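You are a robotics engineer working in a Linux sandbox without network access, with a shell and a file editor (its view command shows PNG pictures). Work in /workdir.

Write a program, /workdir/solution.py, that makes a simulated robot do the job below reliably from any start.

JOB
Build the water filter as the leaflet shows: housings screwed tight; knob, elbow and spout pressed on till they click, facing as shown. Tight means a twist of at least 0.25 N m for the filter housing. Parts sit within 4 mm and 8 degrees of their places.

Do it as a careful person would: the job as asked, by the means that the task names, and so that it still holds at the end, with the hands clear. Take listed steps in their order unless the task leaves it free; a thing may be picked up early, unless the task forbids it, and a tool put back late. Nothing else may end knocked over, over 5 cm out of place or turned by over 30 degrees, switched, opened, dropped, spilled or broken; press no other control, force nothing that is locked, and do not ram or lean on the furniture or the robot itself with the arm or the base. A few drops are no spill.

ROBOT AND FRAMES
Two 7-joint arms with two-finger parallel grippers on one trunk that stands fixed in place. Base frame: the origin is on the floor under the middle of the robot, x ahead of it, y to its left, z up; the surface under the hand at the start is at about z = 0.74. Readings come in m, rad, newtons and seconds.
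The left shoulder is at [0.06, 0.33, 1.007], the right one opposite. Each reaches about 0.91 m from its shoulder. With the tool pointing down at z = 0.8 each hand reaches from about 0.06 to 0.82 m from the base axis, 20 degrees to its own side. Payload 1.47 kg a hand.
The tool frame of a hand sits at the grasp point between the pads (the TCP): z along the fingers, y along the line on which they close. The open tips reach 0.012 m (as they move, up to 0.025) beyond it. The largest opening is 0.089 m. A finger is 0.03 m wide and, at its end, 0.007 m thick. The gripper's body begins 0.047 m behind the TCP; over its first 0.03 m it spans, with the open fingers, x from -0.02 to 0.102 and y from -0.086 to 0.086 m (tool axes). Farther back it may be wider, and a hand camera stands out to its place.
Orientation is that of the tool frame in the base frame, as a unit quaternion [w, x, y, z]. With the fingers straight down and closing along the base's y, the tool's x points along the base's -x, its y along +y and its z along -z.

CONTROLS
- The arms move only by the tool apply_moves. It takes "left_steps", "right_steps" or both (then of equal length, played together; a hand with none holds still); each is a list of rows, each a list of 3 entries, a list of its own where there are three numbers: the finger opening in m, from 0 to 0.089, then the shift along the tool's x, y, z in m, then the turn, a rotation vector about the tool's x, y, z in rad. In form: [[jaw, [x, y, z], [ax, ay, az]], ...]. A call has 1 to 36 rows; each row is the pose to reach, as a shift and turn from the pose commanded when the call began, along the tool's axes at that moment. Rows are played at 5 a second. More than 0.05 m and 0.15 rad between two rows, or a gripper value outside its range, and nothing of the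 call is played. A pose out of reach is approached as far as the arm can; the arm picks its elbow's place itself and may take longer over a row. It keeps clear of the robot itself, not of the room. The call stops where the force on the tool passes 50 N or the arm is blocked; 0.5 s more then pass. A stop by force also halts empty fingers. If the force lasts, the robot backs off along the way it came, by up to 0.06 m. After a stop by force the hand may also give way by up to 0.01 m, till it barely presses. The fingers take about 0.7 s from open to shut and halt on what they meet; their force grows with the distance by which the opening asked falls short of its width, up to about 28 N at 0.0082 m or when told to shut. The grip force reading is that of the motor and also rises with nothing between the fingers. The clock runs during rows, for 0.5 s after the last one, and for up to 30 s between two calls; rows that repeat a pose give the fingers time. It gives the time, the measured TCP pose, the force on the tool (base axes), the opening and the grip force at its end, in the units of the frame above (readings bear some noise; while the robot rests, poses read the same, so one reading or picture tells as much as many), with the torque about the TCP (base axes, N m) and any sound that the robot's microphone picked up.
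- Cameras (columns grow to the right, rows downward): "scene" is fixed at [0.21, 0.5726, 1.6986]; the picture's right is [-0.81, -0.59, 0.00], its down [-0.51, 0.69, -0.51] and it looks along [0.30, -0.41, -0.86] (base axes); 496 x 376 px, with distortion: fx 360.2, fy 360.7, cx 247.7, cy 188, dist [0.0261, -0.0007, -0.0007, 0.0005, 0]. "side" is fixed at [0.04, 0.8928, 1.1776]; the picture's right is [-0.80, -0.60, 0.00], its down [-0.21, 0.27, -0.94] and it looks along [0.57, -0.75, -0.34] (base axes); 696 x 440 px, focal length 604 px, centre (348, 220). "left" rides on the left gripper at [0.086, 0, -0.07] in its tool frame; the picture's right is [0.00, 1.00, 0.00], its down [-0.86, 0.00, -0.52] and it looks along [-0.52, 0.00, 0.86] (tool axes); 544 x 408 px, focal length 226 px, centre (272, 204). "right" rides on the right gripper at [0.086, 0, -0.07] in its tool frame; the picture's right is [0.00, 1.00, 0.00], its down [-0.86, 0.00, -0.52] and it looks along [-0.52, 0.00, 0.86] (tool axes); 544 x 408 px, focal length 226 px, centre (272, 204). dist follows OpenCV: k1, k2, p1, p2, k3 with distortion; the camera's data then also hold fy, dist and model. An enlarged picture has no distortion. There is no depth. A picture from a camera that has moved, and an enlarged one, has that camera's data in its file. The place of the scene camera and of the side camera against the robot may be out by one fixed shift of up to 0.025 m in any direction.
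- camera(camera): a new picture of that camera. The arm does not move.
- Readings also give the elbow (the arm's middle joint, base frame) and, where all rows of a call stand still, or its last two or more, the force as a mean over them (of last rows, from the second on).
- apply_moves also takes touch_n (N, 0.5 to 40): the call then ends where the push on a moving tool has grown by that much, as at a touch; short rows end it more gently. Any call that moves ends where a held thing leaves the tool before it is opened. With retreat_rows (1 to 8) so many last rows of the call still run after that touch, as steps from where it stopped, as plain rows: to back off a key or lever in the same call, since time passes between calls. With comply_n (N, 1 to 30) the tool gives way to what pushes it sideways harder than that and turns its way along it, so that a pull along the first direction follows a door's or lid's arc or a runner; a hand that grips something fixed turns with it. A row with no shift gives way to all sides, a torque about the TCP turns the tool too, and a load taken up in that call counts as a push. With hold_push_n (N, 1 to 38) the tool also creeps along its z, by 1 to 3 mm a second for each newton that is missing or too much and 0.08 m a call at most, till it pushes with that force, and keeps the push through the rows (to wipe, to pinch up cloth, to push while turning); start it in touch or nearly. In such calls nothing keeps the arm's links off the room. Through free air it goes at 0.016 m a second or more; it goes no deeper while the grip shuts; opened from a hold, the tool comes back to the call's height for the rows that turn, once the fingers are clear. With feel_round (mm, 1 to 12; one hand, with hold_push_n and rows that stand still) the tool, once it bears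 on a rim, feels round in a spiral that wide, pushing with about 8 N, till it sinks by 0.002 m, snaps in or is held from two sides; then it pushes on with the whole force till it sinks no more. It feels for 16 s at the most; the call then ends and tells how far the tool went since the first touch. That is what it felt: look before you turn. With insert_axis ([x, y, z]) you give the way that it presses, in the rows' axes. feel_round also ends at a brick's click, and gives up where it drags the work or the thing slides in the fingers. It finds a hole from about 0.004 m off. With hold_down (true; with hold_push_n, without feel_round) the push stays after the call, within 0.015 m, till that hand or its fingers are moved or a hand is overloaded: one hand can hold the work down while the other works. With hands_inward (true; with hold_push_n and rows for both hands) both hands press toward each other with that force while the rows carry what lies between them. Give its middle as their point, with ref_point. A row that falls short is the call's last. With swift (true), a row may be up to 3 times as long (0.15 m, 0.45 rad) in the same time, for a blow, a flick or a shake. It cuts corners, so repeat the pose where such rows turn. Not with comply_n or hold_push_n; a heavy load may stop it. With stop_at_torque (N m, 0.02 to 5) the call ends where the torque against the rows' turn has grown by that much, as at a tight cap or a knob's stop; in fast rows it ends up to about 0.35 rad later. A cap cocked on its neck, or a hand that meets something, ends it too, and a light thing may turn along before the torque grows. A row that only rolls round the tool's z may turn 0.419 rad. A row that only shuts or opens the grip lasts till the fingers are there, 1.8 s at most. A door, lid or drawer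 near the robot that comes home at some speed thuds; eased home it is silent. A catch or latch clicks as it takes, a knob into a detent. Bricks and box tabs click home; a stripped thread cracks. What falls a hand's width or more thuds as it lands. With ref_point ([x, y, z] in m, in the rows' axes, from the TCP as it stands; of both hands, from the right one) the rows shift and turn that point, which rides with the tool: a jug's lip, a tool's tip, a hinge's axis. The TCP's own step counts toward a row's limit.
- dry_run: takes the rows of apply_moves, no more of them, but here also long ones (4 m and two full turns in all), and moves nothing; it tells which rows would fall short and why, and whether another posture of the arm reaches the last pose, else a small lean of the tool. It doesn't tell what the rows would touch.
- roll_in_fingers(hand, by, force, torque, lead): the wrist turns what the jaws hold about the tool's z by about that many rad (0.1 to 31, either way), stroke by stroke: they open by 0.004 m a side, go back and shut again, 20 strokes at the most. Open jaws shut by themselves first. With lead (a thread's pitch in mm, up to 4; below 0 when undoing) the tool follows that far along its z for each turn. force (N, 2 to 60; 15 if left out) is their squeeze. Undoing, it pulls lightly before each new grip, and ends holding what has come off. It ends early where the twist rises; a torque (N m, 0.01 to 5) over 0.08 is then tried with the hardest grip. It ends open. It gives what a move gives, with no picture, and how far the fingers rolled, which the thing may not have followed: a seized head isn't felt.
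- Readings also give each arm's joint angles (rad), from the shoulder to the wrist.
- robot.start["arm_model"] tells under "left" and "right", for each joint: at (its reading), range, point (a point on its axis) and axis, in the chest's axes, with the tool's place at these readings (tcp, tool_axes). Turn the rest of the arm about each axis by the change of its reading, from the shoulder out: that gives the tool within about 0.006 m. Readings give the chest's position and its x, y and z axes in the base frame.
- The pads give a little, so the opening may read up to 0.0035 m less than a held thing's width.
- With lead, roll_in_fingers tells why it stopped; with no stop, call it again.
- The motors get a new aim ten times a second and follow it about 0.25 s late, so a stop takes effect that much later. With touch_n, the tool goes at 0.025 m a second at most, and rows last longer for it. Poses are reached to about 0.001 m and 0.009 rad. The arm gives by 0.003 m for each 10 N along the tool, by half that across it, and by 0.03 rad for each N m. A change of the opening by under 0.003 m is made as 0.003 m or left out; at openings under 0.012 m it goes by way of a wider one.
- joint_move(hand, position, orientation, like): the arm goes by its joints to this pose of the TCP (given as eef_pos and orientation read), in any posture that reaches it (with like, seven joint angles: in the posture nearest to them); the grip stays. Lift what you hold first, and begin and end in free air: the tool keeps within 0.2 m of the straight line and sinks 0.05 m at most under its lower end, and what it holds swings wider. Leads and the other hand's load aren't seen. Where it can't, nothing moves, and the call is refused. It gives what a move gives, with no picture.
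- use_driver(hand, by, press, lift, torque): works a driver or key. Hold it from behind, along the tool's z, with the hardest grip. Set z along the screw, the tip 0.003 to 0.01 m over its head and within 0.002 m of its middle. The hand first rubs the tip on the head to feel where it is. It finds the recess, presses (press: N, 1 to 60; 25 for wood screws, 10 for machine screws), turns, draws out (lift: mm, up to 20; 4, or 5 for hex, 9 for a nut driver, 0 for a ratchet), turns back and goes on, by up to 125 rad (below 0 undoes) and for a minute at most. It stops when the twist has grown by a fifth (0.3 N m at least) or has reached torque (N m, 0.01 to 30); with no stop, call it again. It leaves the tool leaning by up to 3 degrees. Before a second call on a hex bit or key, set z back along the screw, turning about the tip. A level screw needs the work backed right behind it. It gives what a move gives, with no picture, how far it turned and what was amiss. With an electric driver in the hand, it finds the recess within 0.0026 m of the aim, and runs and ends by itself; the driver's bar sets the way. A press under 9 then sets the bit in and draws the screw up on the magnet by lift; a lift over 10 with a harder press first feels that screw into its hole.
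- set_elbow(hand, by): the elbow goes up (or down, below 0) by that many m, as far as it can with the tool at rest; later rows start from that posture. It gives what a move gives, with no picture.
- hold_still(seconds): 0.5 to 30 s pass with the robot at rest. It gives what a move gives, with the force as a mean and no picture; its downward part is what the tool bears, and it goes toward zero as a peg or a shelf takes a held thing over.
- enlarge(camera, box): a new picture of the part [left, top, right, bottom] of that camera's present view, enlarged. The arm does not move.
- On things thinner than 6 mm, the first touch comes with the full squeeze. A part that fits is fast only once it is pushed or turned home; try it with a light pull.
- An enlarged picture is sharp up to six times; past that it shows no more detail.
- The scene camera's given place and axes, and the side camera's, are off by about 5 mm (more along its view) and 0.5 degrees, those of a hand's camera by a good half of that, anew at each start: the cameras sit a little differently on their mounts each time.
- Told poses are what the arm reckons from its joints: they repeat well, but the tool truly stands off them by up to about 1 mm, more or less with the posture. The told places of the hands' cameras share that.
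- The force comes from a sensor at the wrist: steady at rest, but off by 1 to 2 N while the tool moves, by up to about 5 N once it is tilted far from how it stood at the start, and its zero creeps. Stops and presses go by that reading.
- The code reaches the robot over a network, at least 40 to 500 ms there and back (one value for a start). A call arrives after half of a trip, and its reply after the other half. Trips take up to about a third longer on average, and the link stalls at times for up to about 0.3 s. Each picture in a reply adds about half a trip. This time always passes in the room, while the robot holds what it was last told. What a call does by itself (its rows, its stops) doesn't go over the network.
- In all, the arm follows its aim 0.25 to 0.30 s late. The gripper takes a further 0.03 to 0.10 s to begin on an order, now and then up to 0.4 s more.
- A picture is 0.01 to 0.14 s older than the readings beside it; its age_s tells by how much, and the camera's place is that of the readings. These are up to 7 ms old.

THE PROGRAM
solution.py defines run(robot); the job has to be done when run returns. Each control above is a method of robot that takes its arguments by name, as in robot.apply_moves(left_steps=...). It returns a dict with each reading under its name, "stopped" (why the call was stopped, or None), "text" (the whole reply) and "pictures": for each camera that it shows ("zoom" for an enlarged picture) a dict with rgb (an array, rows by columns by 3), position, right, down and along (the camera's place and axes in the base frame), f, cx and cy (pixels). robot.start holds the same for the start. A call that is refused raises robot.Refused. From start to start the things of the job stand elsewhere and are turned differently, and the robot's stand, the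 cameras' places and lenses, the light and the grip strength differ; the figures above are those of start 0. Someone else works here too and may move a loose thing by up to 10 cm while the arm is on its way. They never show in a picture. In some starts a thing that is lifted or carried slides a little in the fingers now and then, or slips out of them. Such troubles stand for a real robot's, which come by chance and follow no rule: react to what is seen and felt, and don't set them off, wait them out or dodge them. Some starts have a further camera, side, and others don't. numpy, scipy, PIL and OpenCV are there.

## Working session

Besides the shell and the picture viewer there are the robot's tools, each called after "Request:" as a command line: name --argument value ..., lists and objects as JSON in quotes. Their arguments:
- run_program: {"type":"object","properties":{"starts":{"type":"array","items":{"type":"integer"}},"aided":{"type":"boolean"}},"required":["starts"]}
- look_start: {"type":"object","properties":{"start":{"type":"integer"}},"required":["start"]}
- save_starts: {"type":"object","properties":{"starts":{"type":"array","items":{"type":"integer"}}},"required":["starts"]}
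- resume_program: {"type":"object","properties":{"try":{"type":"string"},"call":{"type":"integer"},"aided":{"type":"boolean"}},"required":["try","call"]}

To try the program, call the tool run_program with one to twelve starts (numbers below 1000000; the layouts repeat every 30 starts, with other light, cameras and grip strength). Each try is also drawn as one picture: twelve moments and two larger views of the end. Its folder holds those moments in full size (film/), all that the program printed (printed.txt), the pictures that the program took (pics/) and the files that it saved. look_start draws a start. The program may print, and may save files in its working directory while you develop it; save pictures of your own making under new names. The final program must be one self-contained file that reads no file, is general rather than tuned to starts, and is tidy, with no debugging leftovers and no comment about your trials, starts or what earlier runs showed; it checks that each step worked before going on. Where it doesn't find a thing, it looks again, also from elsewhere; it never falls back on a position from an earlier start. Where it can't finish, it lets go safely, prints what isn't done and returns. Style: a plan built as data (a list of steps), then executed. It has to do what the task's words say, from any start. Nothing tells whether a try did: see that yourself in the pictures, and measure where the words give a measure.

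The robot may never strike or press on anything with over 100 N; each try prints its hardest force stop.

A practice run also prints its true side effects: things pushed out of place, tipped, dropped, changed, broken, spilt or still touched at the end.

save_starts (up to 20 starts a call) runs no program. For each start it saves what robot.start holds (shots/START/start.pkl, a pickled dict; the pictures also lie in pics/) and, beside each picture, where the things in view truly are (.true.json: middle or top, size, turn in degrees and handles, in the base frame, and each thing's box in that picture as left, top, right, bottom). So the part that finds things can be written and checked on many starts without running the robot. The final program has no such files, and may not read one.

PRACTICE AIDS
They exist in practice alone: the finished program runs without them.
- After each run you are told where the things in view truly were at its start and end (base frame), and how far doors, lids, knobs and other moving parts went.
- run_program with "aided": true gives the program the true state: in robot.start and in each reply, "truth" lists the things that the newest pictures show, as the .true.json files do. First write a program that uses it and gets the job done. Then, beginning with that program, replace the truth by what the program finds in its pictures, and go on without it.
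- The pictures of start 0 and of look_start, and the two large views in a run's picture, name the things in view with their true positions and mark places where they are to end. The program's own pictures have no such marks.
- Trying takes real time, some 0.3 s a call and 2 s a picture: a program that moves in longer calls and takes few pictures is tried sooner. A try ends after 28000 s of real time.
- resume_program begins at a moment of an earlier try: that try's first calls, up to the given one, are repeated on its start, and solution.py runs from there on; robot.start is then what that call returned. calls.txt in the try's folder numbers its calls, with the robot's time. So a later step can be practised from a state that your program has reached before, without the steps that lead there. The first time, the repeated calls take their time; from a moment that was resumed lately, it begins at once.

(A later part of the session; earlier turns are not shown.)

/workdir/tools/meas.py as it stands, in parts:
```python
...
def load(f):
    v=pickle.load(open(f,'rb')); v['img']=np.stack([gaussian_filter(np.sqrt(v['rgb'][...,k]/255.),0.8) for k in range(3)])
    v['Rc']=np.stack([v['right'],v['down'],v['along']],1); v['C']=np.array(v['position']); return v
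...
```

```bash
cd /workdir; ls; wc -l src/*.py; cat tools/build.sh; cat src/00_head.py src/10_geometry.py src/20_hand_model.py src/30_parts.py
```

```text
exp
pics
runs
shots
solution.py
src
start0
tools
   24 src/00_head.py
  187 src/10_geometry.py
   30 src/20_hand_model.py
   88 src/30_parts.py
  201 src/40_vision.py
  121 src/50_motion.py
  651 total
#!/bin/bash
# usage: build.sh [extra files...]  -> solution.py
cd /workdir; cat src/*.py "$@" > solution.py; python3 -m py_compile solution.py && rm -rf __pycache__
"""Build the water filter as its leaflet shows.

Every part has a simple solid model. The hand cameras find the parts by colour and
fit the models to the edges in the pictures; grips and paths are chosen against the
same models. PLAN, at the end, lists the steps; each is checked before the next.
"""
from collections import namedtuple
from itertools import product

import cv2
import numpy as np
from scipy.ndimage import maximum_filter
from scipy.spatial.transform import Rotation

MM = 0.001
DEG = np.pi / 180
X, Y, Z = np.eye(3)
TABLE = 0.74


class Trouble(Exception):
    """A step did not go as planned; it may be tried again."""


# ---------------------------------------------------------------- geometry

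def unit(v):
    return v / np.maximum(np.linalg.norm(v, axis=-1, keepdims=True), 1e-12)


def pose(position=(0, 0, 0), axes=np.eye(3)):
    T = np.eye(4)
    T[:3, :3], T[:3, 3] = axes, position
    return T


def shift(x=0.0, y=0.0, z=0.0):
    return pose((x, y, z))


def turn(axis, angle):
    return pose(axes=Rotation.from_rotvec(np.asarray(axis, float) * angle).as_matrix())


def nudge(six):
    return pose(six[:3], Rotation.from_rotvec(six[3:]).as_matrix())


def inverse(T):
    return pose(-T[:3, :3].T @ T[:3, 3], T[:3, :3].T)


def carry(T, points):
    return np.asarray(points) @ T[:3, :3].T + T[:3, 3]


def frame(position, z_axis, x_hint):
    z = unit(np.asarray(z_axis, float))
    y = unit(np.cross(z, x_hint))
    return pose(position, np.stack([np.cross(y, z), y, z], axis=1))


def rotation_vector(A, B):
    return Rotation.from_matrix(A[:3, :3].T @ B[:3, :3]).as_rotvec()


def distance(A, B):
    return float(np.linalg.norm(A[:3, 3] - B[:3, 3]))


def angle_between(a, b):
    return float(np.arccos(np.clip(unit(a) @ unit(b), -1, 1)))


def heading(v):
    return float(np.arctan2(v[1], v[0]))


def wrapped(angle):
    return (angle + np.pi) % (2 * np.pi) - np.pi


def around(angles):
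    return np.stack([np.cos(angles), np.sin(angles), np.zeros_like(angles)], axis=-1)


def slab(start, way, low, high):
    """Where lines run between two planes, as a span of their parameter."""
    way = np.where(np.abs(way) < 1e-12, 1e-12, way)
    a, b = (low - start) / way, (high - start) / way
    return np.minimum(a, b), np.maximum(a, b)


class Tube:
    """A cylinder with an optional bore, along the z of its own frame; sizes in mm."""

    def __init__(self, radius, low, high, bore=0, at=(0, 0, 0), axis=Z, colour=None,
                 bevel=0.3, edges="rims sides"):
        self.pose = frame(np.array(at) * MM, axis, Y if abs(axis[0]) > 0.7 else X)
        self.radius, self.bore, self.bevel = radius * MM, bore * MM, bevel * MM
        self.low, self.high = low * MM, high * MM
        self.colour, self.edges = colour, edges

    def surface(self, gap):
        heights = np.linspace(self.low, self.high, int((self.high - self.low) / gap) + 2)
        angles = np.linspace(0, 2 * np.pi, int(7 * self.radius / gap) + 4, endpoint=False)
        wall = (around(angles)[:, None] * self.radius + heights[:, None] * Z).reshape(-1, 3)
        return np.vstack([wall, around(angles[::3]) * self.bore + self.high * Z])

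    def filling(self):
        """A few points well inside the material."""
        radius = (self.radius + self.bore) / 2 if self.bore else 0.6 * self.radius
        heights = np.linspace(self.low, self.high, int((self.high - self.low) / 0.025) + 3)[1:-1]
        ring = around(np.arange(8) * np.pi / 4) * radius
        return (ring[:, None] + heights[:, None] * Z).reshape(-1, 3)

    def outline(self, eye, gap):
        """Points and tangents of the rims and of the two sides as seen from the eye."""
        points, tangents = [np.zeros((0, 3))], [np.zeros((0, 3))]
        if "rims" in self.edges:
            for radius in [self.radius - self.bevel] + [self.bore + self.bevel] * (self.bore > 0):
                angles = np.linspace(0, 2 * np.pi, int(6.3 * radius / gap) + 6, endpoint=False)
                for height in (self.low + self.bevel, self.high - self.bevel):
                    points.append(around(angles) * radius + height * Z)
                    tangents.append(around(angles + np.pi / 2))
        away = np.hypot(eye[0], eye[1])
        if "sides" in self.edges and away > 1.2 * self.radius:
            count = int((self.high - self.low) / gap) + 3
            heights = np.linspace(self.low, self.high, count)[1:-1, None] * Z
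            for side in (-1, 1):
                angle = heading(eye) + side * np.arccos(self.radius / away)
                points.append(around(np.array(angle)) * self.radius + heights)
                tangents.append(np.tile(Z, (len(heights), 1)))
        return np.vstack(points), np.vstack(tangents)

    def blocks(self, points, eye, grow):
        """Which lines of sight from the points to the eye pass through the material."""
        way = eye - points
        a = np.maximum((way[:, :2] ** 2).sum(1), 1e-12)
        b = (way[:, :2] * points[:, :2]).sum(1)

        def span(radius):
            square = b * b - a * ((points[:, :2] ** 2).sum(1) - radius ** 2)
            root = np.where(square > 0, np.sqrt(np.abs(square)), -np.inf)
            return (-b - root) / a, (-b + root) / a

        first, last = slab(points[:, 2], way[:, 2], self.low - grow, self.high + grow)
        enter, leave = span(self.radius + grow)
        first, last = np.maximum(np.maximum(first, enter), 0), np.minimum(np.minimum(last, leave), 1)
        if not self.bore:
            return first < last
        enter, leave = span(self.bore - grow)
        return (first < last) & ((first < enter) | (last > leave))

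    def depth(self, points):
        """Distance from the points to the cylinder, below zero inside."""
        side = np.hypot(points[:, 0], points[:, 1]) - self.radius
        end = np.maximum(self.low - points[:, 2], points[:, 2] - self.high)
        return np.hypot(np.maximum(side, 0), np.maximum(end, 0)) + np.minimum(np.maximum(side, end), 0)


class Block:
    """A box given by its spans along x, y and z, in mm."""

    def __init__(self, x, y, z, placed=np.eye(4), colour=None, edges=""):
        spans = np.sort(np.array([x, y, z], float), axis=1) * MM
        self.pose = placed @ pose(spans.mean(1))
        self.half = (spans[:, 1] - spans[:, 0]) / 2
        self.colour, self.edges = colour, edges

    def lattice(self, half, gap):
        axes = [np.linspace(-h, h, int(2 * h / gap) + 2) for h in half]
        return np.stack(np.meshgrid(*axes), axis=-1).reshape(-1, 3)

    def surface(self, gap):
        points = self.lattice(self.half, max(gap, self.half.max() / 12))
        return points[(np.abs(points) > self.half - 1e-9).any(1)]

    def filling(self):
        points = self.lattice(0.85 * self.half, self.half.max() / 4)
        return points[points[:, 2] > 0]

    def outline(self, eye, gap):
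        """Points and tangents of the edges round the top face."""
        points, tangents = [np.zeros((0, 3))], [np.zeros((0, 3))]
        for along, side in product((0, 1), (-1, 1)) if self.edges else ():
            count = int(min(2 * self.half[along] / gap, 20)) + 2
            line = np.tile(self.half * (side, side, 1), (count, 1))
            line[:, along] = np.linspace(-0.9, 0.9, count) * self.half[along]
            points.append(line)
            tangents.append(np.tile(np.eye(3)[along], (count, 1)))
        return np.vstack(points), np.vstack(tangents)

    def blocks(self, points, eye, grow):
        first, last = slab(points, eye - points, -self.half - grow, self.half + grow)
        return np.maximum(first.max(1), 0) < np.minimum(last.min(1), 1)

    def depth(self, points):
        out = np.abs(points) - self.half
        return np.linalg.norm(np.maximum(out, 0), axis=1) + np.minimum(out.max(1), 0)


def hidden(points, eye, placed_solids, grow):
    """Which points cannot be seen from the eye past (pose, solid) pairs."""
    result = np.zeros(len(points), bool)
    for T, solid in placed_solids:
        back = inverse(T @ solid.pose)
        result |= solid.blocks(carry(back, points), carry(back, eye), grow)
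    return result


# ---------------------------------------------------------------- the hand's own shape

WIDEST = 0.089
PAD_HALF = 0.015
CAMERA_MOUNT = pose((0.086, 0, -0.07), np.array([[0, -0.8551, -0.5185], [1, 0, 0], [0, -0.5185, 0.8551]]))
WRIST_BACK, WRIST_ASIDE, UPPER_ARM, FOREARM = 0.247, 0.076, 0.2976, 0.351


def tip_reach(opening):
    """How far the fingertips stand beyond the TCP; they swing on links of 55 mm."""
    return np.sqrt(0.055 ** 2 - (opening / 2 - 0.009) ** 2) - 0.0305


def finger_solids(opening):
    half, tip = opening / 2 / MM, tip_reach(opening) / MM
    return [block for side in (-1, 1) for block in (
        Block((-15, 15), (side * half, side * (half + 7)), (tip - 38, tip)),
        Block((-10, 10), (side * half, side * (half + 14)), (tip - 40, tip - 9)),
        Block((-17, 17), (side * max(half - 12, 0), side * (half + 20)), (-50, tip - 37)),
        Block((-9, 9), (side * half, side * (half + 43)), (-85, tip - 52)))]


HAND_BODY = [Block((-22, 22), (-51, 51), (-80, -47)),
             Block((-36, 36), (-52, 52), (-170, -80)),
             Block((-52, -25), (-18, 18), (-120, -76)),
             Block((70, 108), (-20, 20), (-92, -54)),
             Block((30, 90), (-8, 8), (-130, -80)),
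             Tube(48, -300, -150)]


# ---------------------------------------------------------------- the parts

class Kind:
    """The shape of a part, upright as it is built in, and the ways it can lie on a top."""

    def __init__(self, name, solids, rests=(), round_=True):
        self.name, self.solids, self.round = name, solids, round_
        self.cloud = np.vstack([carry(s.pose, s.surface(7 * MM)) for s in solids])
        self.centre = (self.cloud.min(0) + self.cloud.max(0)) / 2
        self.reach = np.linalg.norm(self.cloud - self.centre, axis=1).max()
        self.height = self.cloud[:, 2].max()
        self.rests = [self.resting(R) for R in rests]

    def resting(self, R):
        """The pose, turned by R, that has its middle over the origin and rests on z = 0."""
        middle = carry(R, self.centre)
        lowest = min(carry(R @ s.pose, s.surface(1.5 * MM))[:, 2].min() for s in self.solids)
        return shift(-middle[0], -middle[1], -lowest) @ R


class Thing:
    def __init__(self, kind, T):
        self.kind, self.pose = kind, T
        self.built_in = False

    @property
    def middle(self):
        return carry(self.pose, self.kind.centre)

    @property
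    def lean(self):
        return angle_between(self.pose[:3, 2], Z)

    def placed_solids(self):
        return [(self.pose, solid) for solid in self.kind.solids]


def spout_solids():
    bend = np.linspace(0, np.pi, 11)
    course = [(0, 0, 31)] + [(35.5 * np.cos(a) - 35.5, 0, 106 + 35.5 * np.sin(a)) for a in bend]
    course = np.array(course + [(-71, 0, 92)], float)
    pipe = [Tube(4.6, 0, np.linalg.norm(b - a), at=a, axis=b - a, edges="sides",
                 colour="grey" if min(a[2], b[2]) > 125 else None) for a, b in zip(course, course[1:])]
    return [Tube(5.5, -14, 0, edges=""), Tube(8.8, 0, 31)] + pipe


UPRIGHT, ON_SIDE, UPSIDE_DOWN = np.eye(4), turn(Y, 90 * DEG), turn(Y, 180 * DEG)
DECK = 32
NECKS = [(0, 85), (0, 0), (0, -85)]
INLET, OUTLET, VALVE, CUP_SEAT = (-71, 100), (10, -165), (-71, -85), (-60, -165)

BASE = Kind("base", [Block((-98, 46), (-196, 126), (0, DECK), colour="white")]
            + [Tube(22, 0, 14.5, 19.8, at=(*at, DECK), colour="dark") for at in NECKS]
            + [Tube(7, 0, 17, at=(*at, DECK), edges="") for at in NECKS]
            + [Tube(12, 0, 17, 5.8, at=(*at, DECK), colour="dark") for at in (INLET, OUTLET)]
            + [Tube(9.8, 0, 2, at=(*VALVE, DECK)), Tube(3.5, 2, 16, at=(*VALVE, DECK), edges=""),
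               Tube(31, 0, 5, 29, at=(*CUP_SEAT, DECK), edges="")], [UPRIGHT], round_=False)
RING = Kind("sealing ring", [Tube(28, 0, 4, 23, colour="red", bevel=0.4)], [UPRIGHT])
CARTRIDGES = {name: Kind(name + " cartridge", [Tube(17.5, 0, 74, 7.7, colour=colour)], [UPRIGHT, ON_SIDE])
              for name, colour in (("white", "pale"), ("black", "dark"), ("blue", "blue"))}
PLUG = Kind("end plug", [Tube(7, 0, 8), Tube(15, 8, 18, colour="green", bevel=0.5)],
            [UPRIGHT, UPSIDE_DOWN, turn(Y, 45 * DEG)])
HOUSING = Kind("filter housing", [Tube(28.5, 0, 13, 24, colour="dark"),
                                  Tube(26, 13, 98, colour="glass", bevel=1)],
               [UPRIGHT, turn(Y, 91.7 * DEG), UPSIDE_DOWN])
KNOB = Kind("tap knob", [Tube(14, 0, 19, colour="dark", bevel=0.6)], [UPRIGHT, ON_SIDE])
ELBOW = Kind("inlet elbow", [Tube(5.5, 0, 16, colour="blue", bevel=0.6),
                             Tube(9.5, 16, 39.5, colour="blue", bevel=0.1),
                             Tube(7.3, 39.5, 42, edges="rims"),
                             Tube(6.5, 8, 17, at=(0, 0, 32), axis=Y, colour="blue", bevel=0.1),
                             Tube(4.5, 17, 30, at=(0, 0, 32), axis=Y, colour="blue", bevel=0.6)],
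             [turn(Y, side * 90 * DEG) @ turn(Z, -side * 9.6 * DEG) for side in (1, -1)], round_=False)
CUP = Kind("drip cup", [Tube(28, 0, 20, 25.3, colour="dark"), Tube(25.3, 0, 2, colour="dark", edges="")],
           [UPRIGHT, UPSIDE_DOWN])
GRATE = Kind("drip grate", [Tube(24.8, 0, 5, edges=""), Tube(28, 5, 15, 23, bevel=0.5),
                            Tube(23, 5, 14, colour="grey", edges="")], [UPRIGHT, UPSIDE_DOWN])
SPOUT = Kind("spout", spout_solids(), round_=False)

BOARD = 11
RACK = Kind("ring rack", [Block((-34, 34), (-126, 126), (0, BOARD), edges="top")]
            + [Block((side * 16, side * 35), (y - 3, y + 3), (BOARD, 21))
               for side in (-1, 1) for y in (-85, 0, 85)], round_=False)
STAND = Kind("spout stand", [Block((-45, 45), (-35, 125), (0, BOARD), edges="top"),
                             Tube(10, BOARD, 25), Tube(10, BOARD, 25, 5.8, at=(0, 90, 0))], round_=False)
LEAFLET = Kind("leaflet", [Block((0, 320), (-210, 210), (-3, 0), turn(Y, -55 * DEG), "white", "top"),
                           Block((0, 180), (-210, 210), (0, 3))], round_=False)
```

```bash
cd /workdir; cat src/40_vision.py src/50_motion.py; cat exp/e8.py exp/dbg.py
```

```text
# ---------------------------------------------------------------- seeing

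EDGE_FLOOR, EDGE_FULL = 0.008, 0.04
Marks = namedtuple("Marks", "view points pixels normals")


class View:
    """One picture of a hand's camera, with the place that it was taken from."""

    def __init__(self, hand, picture):
        self.hand, self.opening = hand, hand.opening
        axes = np.stack([picture[name] for name in ("right", "down", "along")], axis=1)
        self.told = pose(picture["position"], Rotation.from_matrix(axes).as_matrix())
        self.tool = self.told @ inverse(CAMERA_MOUNT)
        self.focal = picture["f"]
        self.principal = np.array([picture["cx"], picture["cy"]]) - 0.5
        self.rgb = np.asarray(picture["rgb"], np.float32) / 255
        self.size = np.array(self.rgb.shape[1::-1])
        self.smooth = cv2.GaussianBlur(np.sqrt(self.rgb), (0, 0), 0.8)
        self.made = {}

    @property
    def camera(self):
        return self.told @ self.hand.lens_error

    def project(self, points, camera=None):
        local = carry(inverse(self.camera if camera is None else camera), points)
        return self.focal * local[..., :2] / np.maximum(local[..., 2:], 1e-3) + self.principal

    def pixels_per_metre(self, point):
        return self.focal / max(carry(inverse(self.camera), point)[2], 0.03)

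    def inside(self, pixels, margin=1):
        return ((pixels >= margin) & (pixels <= self.size - 1 - margin)).all(-1)

    def lookup(self, layer, pixels):
        cells = np.clip(np.rint(pixels), 0, self.size - 1).astype(int)
        return layer[cells[..., 1], cells[..., 0]]

    def own_solids(self):
        return [(self.tool, solid) for solid in finger_solids(self.opening) + HAND_BODY[:1]]

    def open_sight(self):
        """Where the picture is not covered by the hand itself."""
        if "open" not in self.made:
            mask = np.ones(self.rgb.shape[:2], np.uint8)
            for T, solid in self.own_solids():
                corners = carry(T @ solid.pose, solid.lattice(solid.half + MM, 1))
                hull = cv2.convexHull(np.clip(self.project(corners), -9000, 9000).astype(np.int32))
                cv2.fillConvexPoly(mask, hull, 0)
            mask[[0, -1]] = mask[:, [0, -1]] = 0
            self.made["open"] = mask.astype(bool)
        return self.made["open"]

    def edge_layers(self):
        """Edge strength from 0 to 255, for eight directions of the edge's normal."""
        if "edges" not in self.made:
            gx, gy = (cv2.Sobel(self.smooth, -1, *order, scale=1 / 8) for order in ((1, 0), (0, 1)))
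            layers = []
            for c, s, _ in around(np.arange(8) * np.pi / 8):
                across = np.linalg.norm(c * gx + s * gy, axis=2)
                along = np.linalg.norm(c * gy - s * gx, axis=2)
                ridge = across - along - 0.5 * cv2.GaussianBlur(across, (0, 0), 2.5)
                layers.append(np.sqrt(np.clip((ridge - 0.002) / 0.025, 0, 1)) * 255)
            self.made["edges"] = np.stack(layers).astype(np.uint8)
        return self.made["edges"]

    def colour(self, name):
        if "colours" not in self.made:
            self.made["colours"] = colour_layers(self.rgb, self.open_sight())
        return self.made["colours"][name]

    def marks(self, T, points, tangents):
        """Model edge points that lie in the picture, with their pixels and normals."""
        pixels = self.project(carry(T, points))
        way = unit(self.project(carry(T, points + 1e-4 * tangents)) - pixels)
        keep = self.inside(pixels, 2)
        return Marks(self, points[keep], pixels[keep], way[keep, ::-1] * (1, -1))

    def visible_edges(self, T, kind, screens=()):
        eye = self.camera[:3, 3]
        gap = max(2 * MM, 5 / self.pixels_per_metre(carry(T, kind.centre)))
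        points, tangents = [], []
        for solid in kind.solids:
            p, t = solid.outline(carry(inverse(T @ solid.pose), eye), gap)
            points.append(carry(solid.pose, p))
            tangents.append(t @ solid.pose[:3, :3].T)
        points, tangents = np.vstack(points), np.vstack(tangents)
        placed = carry(T, points)
        keep = self.inside(self.project(placed), 2)
        if keep.any():
            keep &= ~hidden(placed, eye, [(T, s) for s in kind.solids], -0.7 * MM)
            keep &= ~hidden(placed, eye, self.own_solids() + list(screens), 0.0)
        return self.marks(T, points[keep], tangents[keep])

    def trace(self, marks, reach):
        """Search along each mark's normal; gives the edge's offset in pixels and a weight."""
        steps = np.arange(-np.ceil(reach) - 1.5, np.ceil(reach) + 1.6, 0.5)
        line = marks.pixels[:, None] + steps[:, None] * marks.normals[:, None]
        aside = marks.normals[:, None, ::-1] * (1.3, -1.3)
        profile = sum(cv2.remap(self.smooth, (line + k * aside).astype(np.float32), None, cv2.INTER_LINEAR,
                                borderMode=cv2.BORDER_REPLICATE) for k in (-1, 0, 1)) / 3
        slope = np.linalg.norm(profile[:, 2:] - profile[:, :-2], axis=2)
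        before, here, after = slope[:, :-2], slope[:, 1:-1], slope[:, 2:]
        merit = (np.minimum(here, EDGE_FULL) + 0.1 * here) * np.exp(-(steps[2:-2] / reach) ** 2)
        merit *= (here >= before) & (here >= after)
        best = (np.arange(len(merit)), merit.argmax(1))
        bend = np.minimum(before[best] - 2 * here[best] + after[best], -1e-9)
        offset = steps[2:-2][best[1]] + 0.5 * np.clip(0.5 * (before[best] - after[best]) / bend, -1, 1)
        return offset, np.clip((here[best] - EDGE_FLOOR) / EDGE_FULL, 0, 1) * (merit[best] > 0)


def settle(start, spread, reaches, gather, pixels_of):
    """Move parameters till model edges lie on picture edges.

    spread holds each parameter's prior deviation (0 keeps it fixed); gather(x) gives the
    marks, and pixels_of(x, i, marks) the pixels of the i-th of them. Each reach (in m) is
    one round of search. Returns the parameters and the share of marks that met an edge.
    """
    x, free = np.array(start, float), np.flatnonzero(spread)
    prior = np.diag(1 / np.asarray(spread, float)[free] ** 2)
    support = 0.0
    for reach in reaches:
        rows = []
        for i, (marks, scale) in enumerate(gather(x)):
            if len(marks.points) == 0:
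                continue
            span = float(np.clip(reach * scale, 2, 30))
            offset, weight = marks.view.trace(marks, span)
            slopes = [((pixels_of(x + 1e-5 * np.eye(len(x))[k], i, marks) - marks.pixels)
                       * marks.normals).sum(1) / 1e-5 for k in free]
            close = max(0.9, 0.35 * MM * scale)
            rows.append(np.column_stack([offset, weight, np.full(len(offset), span),
                                         np.full(len(offset), close)] + slopes))
        if not rows:
            return x, 0.0
        table = np.vstack(rows)
        (offset, weight, span, close), J = table[:, :4].T, table[:, 4:]
        step = np.zeros(len(free))
        for width in (0.6, 0.4, 0.3, 0.25):
            w = weight / (1 + ((offset - J @ step) / (width * span)) ** 2) ** 2 / close ** 2
            step = np.linalg.solve(J.T @ (J * w[:, None]) + prior, J.T @ (w * offset) - prior @ x[free])
        x[free] += step
        support = float(np.mean(np.minimum(3 * weight, 1) * (np.abs(offset - J @ step) < close)))
    return x, support


def moved(T, kind, six, axes):
    """T shifted and turned about the part's middle, along and about the given axes."""
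    pivot = pose(carry(T, kind.centre), axes)
    return pivot @ nudge(six) @ inverse(pivot) @ T


def fit(kind, T, views, spread, reaches=(2, 1.2, 0.7), screens=(), axes=np.eye(3), begin=None):
    """Refine a pose; spread is in mm and degrees. Returns the pose and its edge support."""
    def gather(x):
        S = moved(T, kind, x, axes)
        return [(v.visible_edges(S, kind, screens), v.pixels_per_metre(carry(S, kind.centre))) for v in views]

    def pixels_of(x, _, marks):
        return marks.view.project(carry(moved(T, kind, x, axes), marks.points))

    spread = np.array(spread, float) * np.repeat([MM, DEG], 3)
    x, support = settle(np.zeros(6) if begin is None else begin, spread, np.array(reaches) * MM,
                        gather, pixels_of)
    return moved(T, kind, x, axes), support


def sweep(kind, T, views, spans, screens=(), axes=np.eye(3)):
    """Try a grid of small moves (spans in mm and degrees); gives the one that meets most edges."""
    marks = [m for m in (v.visible_edges(T, kind, screens) for v in views) if len(m.points)]
    if not marks:
        return np.zeros(6)
    pixel = 1 / max(m.view.pixels_per_metre(carry(T, kind.centre)) for m in marks)
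    spans = np.array(spans, float) * np.repeat([MM, DEG], 3)
    steps = np.repeat([pixel, pixel / kind.reach], 3) * 1.2
    while np.prod(2 * np.ceil(spans / steps) + 1) > 4000:
        steps *= 1.15
    grid = np.array(list(product(*(np.linspace(-s, s, 2 * int(np.ceil(s / d)) + 1) for s, d in zip(spans, steps)))))
    total = np.zeros(len(grid))
    for m in marks:
        some = slice(None, None, len(m.points) // 120 + 1)
        points, pixels, normals = m.points[some], m.pixels[some], m.normals[some]
        slopes = np.stack([m.view.project(carry(moved(T, kind, 1e-5 * e, axes), points)) - pixels
                           for e in np.eye(6)]) / 1e-5
        cells = np.clip(np.rint(pixels + np.tensordot(grid, slopes, 1)), 0, m.view.size - 1).astype(int)
        bins = np.rint(np.arctan2(normals[:, 1], normals[:, 0]) * 8 / np.pi).astype(int) % 8
        slack = int(steps[0] * m.view.pixels_per_metre(carry(T, kind.centre)) / 2.5)
        layers = m.view.edge_layers()
        if slack:
            layers = np.stack([cv2.dilate(layer, np.ones((2 * slack + 1,) * 2, np.uint8)) for layer in layers])
        total += layers[bins, cells[..., 1], cells[..., 0]].mean(1) * len(m.points)
    return grid[total.argmax()]


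def locate(kind, T, views, spans, screens=(), axes=np.eye(3)):
    """Find a part within the spans (mm and degrees) of a guessed pose."""
    begin = sweep(kind, T, views, spans, screens, axes)
    return fit(kind, T, views, spans, screens=screens, axes=axes, begin=begin)


# ---------------------------------------------------------------- moving

DOWNWARD = np.diag([-1.0, 1.0, -1.0, 1.0])
ROLL_LIMIT = 152 * DEG


def tool_pose(position, yaw, pitch=0.0):
    """Fingers down, closing level. At yaw 0 the camera is nearest to the robot, and a
    pitch above 0 swings the fingers toward the camera's side."""
    return pose(position) @ turn(Z, yaw) @ DOWNWARD @ turn(Y, pitch)


class Hand:
    """One arm with its gripper and camera."""

    def __init__(self, robot, side):
        self.robot, self.side = robot, side
        self.sign = 1 if side == "left" else -1
        self.shoulder = np.array(robot.start["chest position"]) + robot.start["arm_model"][side]["point"][0]
        self.lens_error = np.eye(4)
        self.held, self.hold = None, None
        self.read(robot.start)
        self.jaw = min(self.opening, WIDEST)

    def read(self, reply):
        if self.side + "_eef_pos" in reply:
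            w, x, y, z = reply[self.side + "_orientation"]
            self.pose = pose(reply[self.side + "_eef_pos"], Rotation.from_quat([x, y, z, w]).as_matrix())
            self.opening = reply[self.side + "_grip_width"]
            self.force = np.array(reply[self.side + "_wrist_force"])
            self.torque = np.array(reply[self.side + "_wrist_torque"])
        if self.held:
            self.held.pose = self.pose @ self.hold
        return reply

    def posture(self, T):
        """The wrist's middle, its way out from the shoulder, and the roll of the last joint."""
        z = T[:3, 2]
        flange = T[:3, 3] - WRIST_BACK * z
        outward = unit(flange - self.shoulder - z * ((flange - self.shoulder) @ z))
        roll = np.arctan2(np.cross(outward, T[:3, 0]) @ z, outward @ T[:3, 0])
        return flange - WRIST_ASIDE * outward, outward, roll

    def with_roll(self, position, z, roll):
        outward = self.posture(frame(position, z, (0.3, 0.5, 0.8)))[1]
        return frame(position, z, outward) @ turn(Z, roll)

    def stretch(self, T):
        return np.linalg.norm(self.posture(T)[0] - self.shoulder) / (UPPER_ARM + FOREARM)

    def reaches(self, T):
        wrist, _, roll = self.posture(T)
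        offset = wrist - self.shoulder
        return (np.linalg.norm(offset) < 0.975 * (UPPER_ARM + FOREARM) and np.hypot(*offset[:2]) > 0.13
                and wrist[0] > 0.12 and abs(roll) < ROLL_LIMIT)

    def between(self, A, B, step=0.048, swing=0.145):
        """Poses from A to B, B included, that never roll the wrist through its stop."""
        first, last = self.posture(A)[2], self.posture(B)[2]
        if abs(first) > 160 * DEG and first * self.sign < 0:
            first += 2 * np.pi * self.sign
        axis, lean = unit(np.cross(A[:3, 2], B[:3, 2])), angle_between(A[:3, 2], B[:3, 2])
        count = max(1, int(np.ceil(distance(A, B) / step)))
        while True:
            poses = [self.with_roll(A[:3, 3] + s * (B[:3, 3] - A[:3, 3]),
                                    carry(turn(axis, s * lean), A[:3, 2]), first + s * (last - first))
                     for s in np.arange(1, count + 1) / count]
            worst = max(np.linalg.norm(rotation_vector(P, Q)) for P, Q in zip([A] + poses, poses))
            if worst <= swing or count > 80:
                return poses
            count = max(count + 1, int(count * min(worst / swing, 2)))

    def rows(self, poses):
        back = inverse(self.pose)
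        return [[float(self.jaw), (back @ T)[:3, 3].tolist(), rotation_vector(self.pose, T).tolist()] for T in poses]

    def play(self, poses, **options):
        """Go through the poses, in as many calls as they need; gives the last reply."""
        while True:
            count = 1
            while count < min(len(poses), 36) and np.linalg.norm(rotation_vector(self.pose, poses[count])) < 2.9:
                count += 1
            reply = self.read(self.robot.apply_moves(**{self.side + "_steps": self.rows(poses[:count])}, **options))
            poses = poses[count:]
            if reply["stopped"] or not poses:
                return reply
            poses = self.between(self.pose, poses[0]) + poses[1:]

    def go(self, T, step=0.048, rest=0, **options):
        return self.play(self.between(self.pose, T, step) + [T] * rest, **options)

    def set_jaw(self, opening):
        self.jaw = float(np.clip(opening, 0, WIDEST))
        return self.play([self.pose])

    def picture(self, box):
        reply = self.read(self.robot.enlarge(camera=self.side, box=[int(round(b)) for b in box]))
        return View(self, reply["pictures"]["zoom"])

    def wide_view(self):
        return self.picture((78, 0, 466, 291))

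    def view_of(self, points, margin):
        """An enlarged picture that holds the points and a margin (m) round them."""
        local = carry(inverse(self.pose @ CAMERA_MOUNT), np.atleast_2d(points))
        scale = 226.4 / np.maximum(local[:, 2:], 0.03)
        pixels = local[:, :2] * scale + (272, 204)
        low, high = (pixels - margin * scale).min(0), (pixels + margin * scale).max(0)
        half = np.array([4, 3]) * np.clip(np.ceil(max((high - low) / (8, 6))), 12, 68)
        middle = np.rint(np.clip((low + high) / 2, half, (544, 408) - half))
        return self.picture(np.concatenate([middle - half, middle + half]))


def aimed(point, camera_at, yaw):
    """The tool pose whose camera stands at camera_at and has the point a little above its middle."""
    R = tool_pose((0, 0, 0), yaw)
    way = carry(inverse(R), np.asarray(point) - camera_at)
    R = R @ turn(Y, np.arctan2(way[0], way[2]) + 22 * DEG)
    return pose(camera_at) @ R @ pose(-CAMERA_MOUNT[:3, 3])


def run(robot):
    H=[Hand(robot,'left'),Hand(robot,'right')]
    rings=[t['centre'] for t in robot.start['truth'] if t['name']=='sealing ring']; b=np.mean(rings,0)-[0.14,0,-0.01]
    for h in H:
        s=h.sign
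        for cam,at,yaw in [((0.38,0.27,1.15),(0.58,0.27,0.74),0),((0.56,0.2,1.2),(0.56,0.3,0.74),90),((0.7,0.4,1.16),(0.7,0.4,0.74),180),((0.47,0.42,1.16),(0.45,0.42,0.74),180)]:
            T=aimed(np.array(at)*(1,s,1),np.array(cam)*(1,s,1),yaw*s*DEG); r=h.go(T); h.wide_view()
            if distance(h.pose,T)>0.004: print('short',h.side,cam,r['text'][-300:])
        for off,yaw in [((-0.02,0.02,0.29),170),((0.0,-0.1,0.27),80),((-0.14,0.03,0.24),15)]:
            T=aimed(b,b+np.array(off)*(1,s,1),yaw*s*DEG); r=h.go(T,rest=1); h.picture((108,24,436,270))
            if distance(h.pose,T)>0.004: print('short',h.side,off,r['text'][-300:])
        h.jaw=0.056; h.go(tool_pose((0.35,0.42*s,1.0),40*s*DEG)); h.picture((172,215,372,365)); h.jaw=0.089
    pickle.dump(robot.start['truth'],open('truth.pkl','wb'))
    if abs(b[1]-0.025)<0.002:
        h=H[0]; T=tool_pose((0.5,0.3,0.95),60*DEG); h.go(T)
        def e(): print(np.round((h.pose[:3,3]-T[:3,3])*1000,1),np.round(rotation_vector(T,h.pose)*1000))
        e()
        for k in range(3): h.read(robot.hold_still(seconds=0.5)); e()
        for k in range(3): h.go(T); e()
        for d in (0.0005,0.001,-0.001): T=shift(d,d,0)@T; h.go(T); e()
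        T=shift(0,0,-0.04)@T; h.go(T,step=0.01); e(); h.read(robot.hold_still(seconds=0.5)); e()
        print(list(robot.enlarge(camera='left',box=[0,0,100,75])))
# ---- development hooks
import pickle, time
np.set_printoptions(precision=4, suppress=True, linewidth=200)
_views = []
_oldpic = Hand.picture
def _pic(self, box):
    v = _oldpic(self, box)
    _views.append(v)
    pickle.dump(dict(side=self.side, opening=v.opening, lens=self.lens_error, pic=dict(rgb=(v.rgb*255).round().astype('u1'), position=v.told[:3,3], right=v.told[:3,0], down=v.told[:3,1], along=v.told[:3,2], f=v.focal, cx=v.principal[0]+.5, cy=v.principal[1]+.5)), open('v%03d.pkl' % len(_views), 'wb'))
    v.number = len(_views)
    return v
Hand.picture = _pic
```

```bash
cd /workdir; tail -5 solution.py; ls runs/011_start0; ls shots/0 shots/0/pics; python3 -c "
import json,glob
for s in range(20):
    t=json.load(open(glob.glob(f'shots/{s}/pics/*scene*.true.json')[0]))
    t=t if isinstance(t,list) else t.get('things',t)
    if s==0: print(json.dumps(t)[:1500])
"
```

```text
        for k in range(3): h.read(robot.hold_still(seconds=0.5)); e()
        for k in range(3): h.go(T); e()
        for d in (0.0005,0.001,-0.001): T=shift(d,d,0)@T; h.go(T); e()
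        T=shift(0,0,-0.04)@T; h.go(T,step=0.01); e(); h.read(robot.hold_still(seconds=0.5)); e()
        print(list(robot.enlarge(camera='left',box=[0,0,100,75])))
calls.txt
film
film.png
pics
printed.txt
solution.py
truth.pkl
v001.pkl
v002.pkl
v003.pkl
v004.pkl
v005.pkl
v006.pkl
v007.pkl
v008.pkl
v009.pkl
v010.pkl
v011.pkl
v012.pkl
v013.pkl
v014.pkl
v015.pkl
v016.pkl
shots/0:
pics
start.pkl

shots/0/pics:
000_left.json
000_left.png
000_left.true.json
000_right.json
000_right.png
000_right.true.json
000_scene.json
000_scene.png
000_scene.true.json
000_side.json
000_side.png
000_side.true.json
[{"name": "sealing ring", "centre": [0.717, 0.11, 0.762], "size": [0.056, 0.056, 0.004], "yaw": -94.0, "tilt": 0, "foot_top_z": [0.76, 0.764], "box": [195, 144, 213, 159]}, {"name": "white cartridge", "centre": [0.474, 0.524, 0.777], "size": [0.035, 0.035, 0.074], "yaw": 176.0, "tilt": 0, "foot_top_z": [0.74, 0.814], "box": [162, 295, 181, 316]}, {"name": "end plug", "centre": [0.429, 0.314, 0.749], "size": [0.03, 0.03, 0.018], "yaw": 124.0, "tilt": 0, "foot_top_z": [0.74, 0.758], "box": [233, 248, 244, 260]}, {"name": "sealing ring", "centre": [0.711, 0.025, 0.762], "size": [0.056, 0.056, 0.004], "yaw": -94.0, "tilt": 0, "foot_top_z": [0.76, 0.764], "box": [213, 128, 231, 143]}, {"name": "black cartridge", "centre": [0.638, 0.265, 0.777], "size": [0.035, 0.035, 0.074], "yaw": -27.0, "tilt": 0, "foot_top_z": [0.74, 0.814], "box": [182, 185, 198, 208]}, {"name": "end plug", "centre": [0.43, 0.169, 0.749], "size": [0.03, 0.03, 0.018], "yaw": 24.0, "tilt": 0, "foot_top_z": [0.74, 0.758], "box": [263, 210, 274, 220]}, {"name": "sealing ring", "centre": [0.705, -0.06, 0.762], "size": [0.056, 0.056, 0.004], "yaw": -94.0, "tilt": 0, "foot_top_z": [0.76, 0.764], "box": [231, 114, 248, 127]},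 {"name": "blue cartridge", "centre": [0.56, 0.388, 0.777], "size": [0.035, 0.035, 0.074], "yaw": 143.0, "tilt": 0, "foot_top_z": [0.74, 0.814], "box": [174, 233, 191, 255]}, {"name": "end plug", "centre": [0.752, 0.371, 0.749], "size": [0.03, 0.03, 0.018], "yaw": -52.0, "tilt": 0, "foot_top_z": [
```

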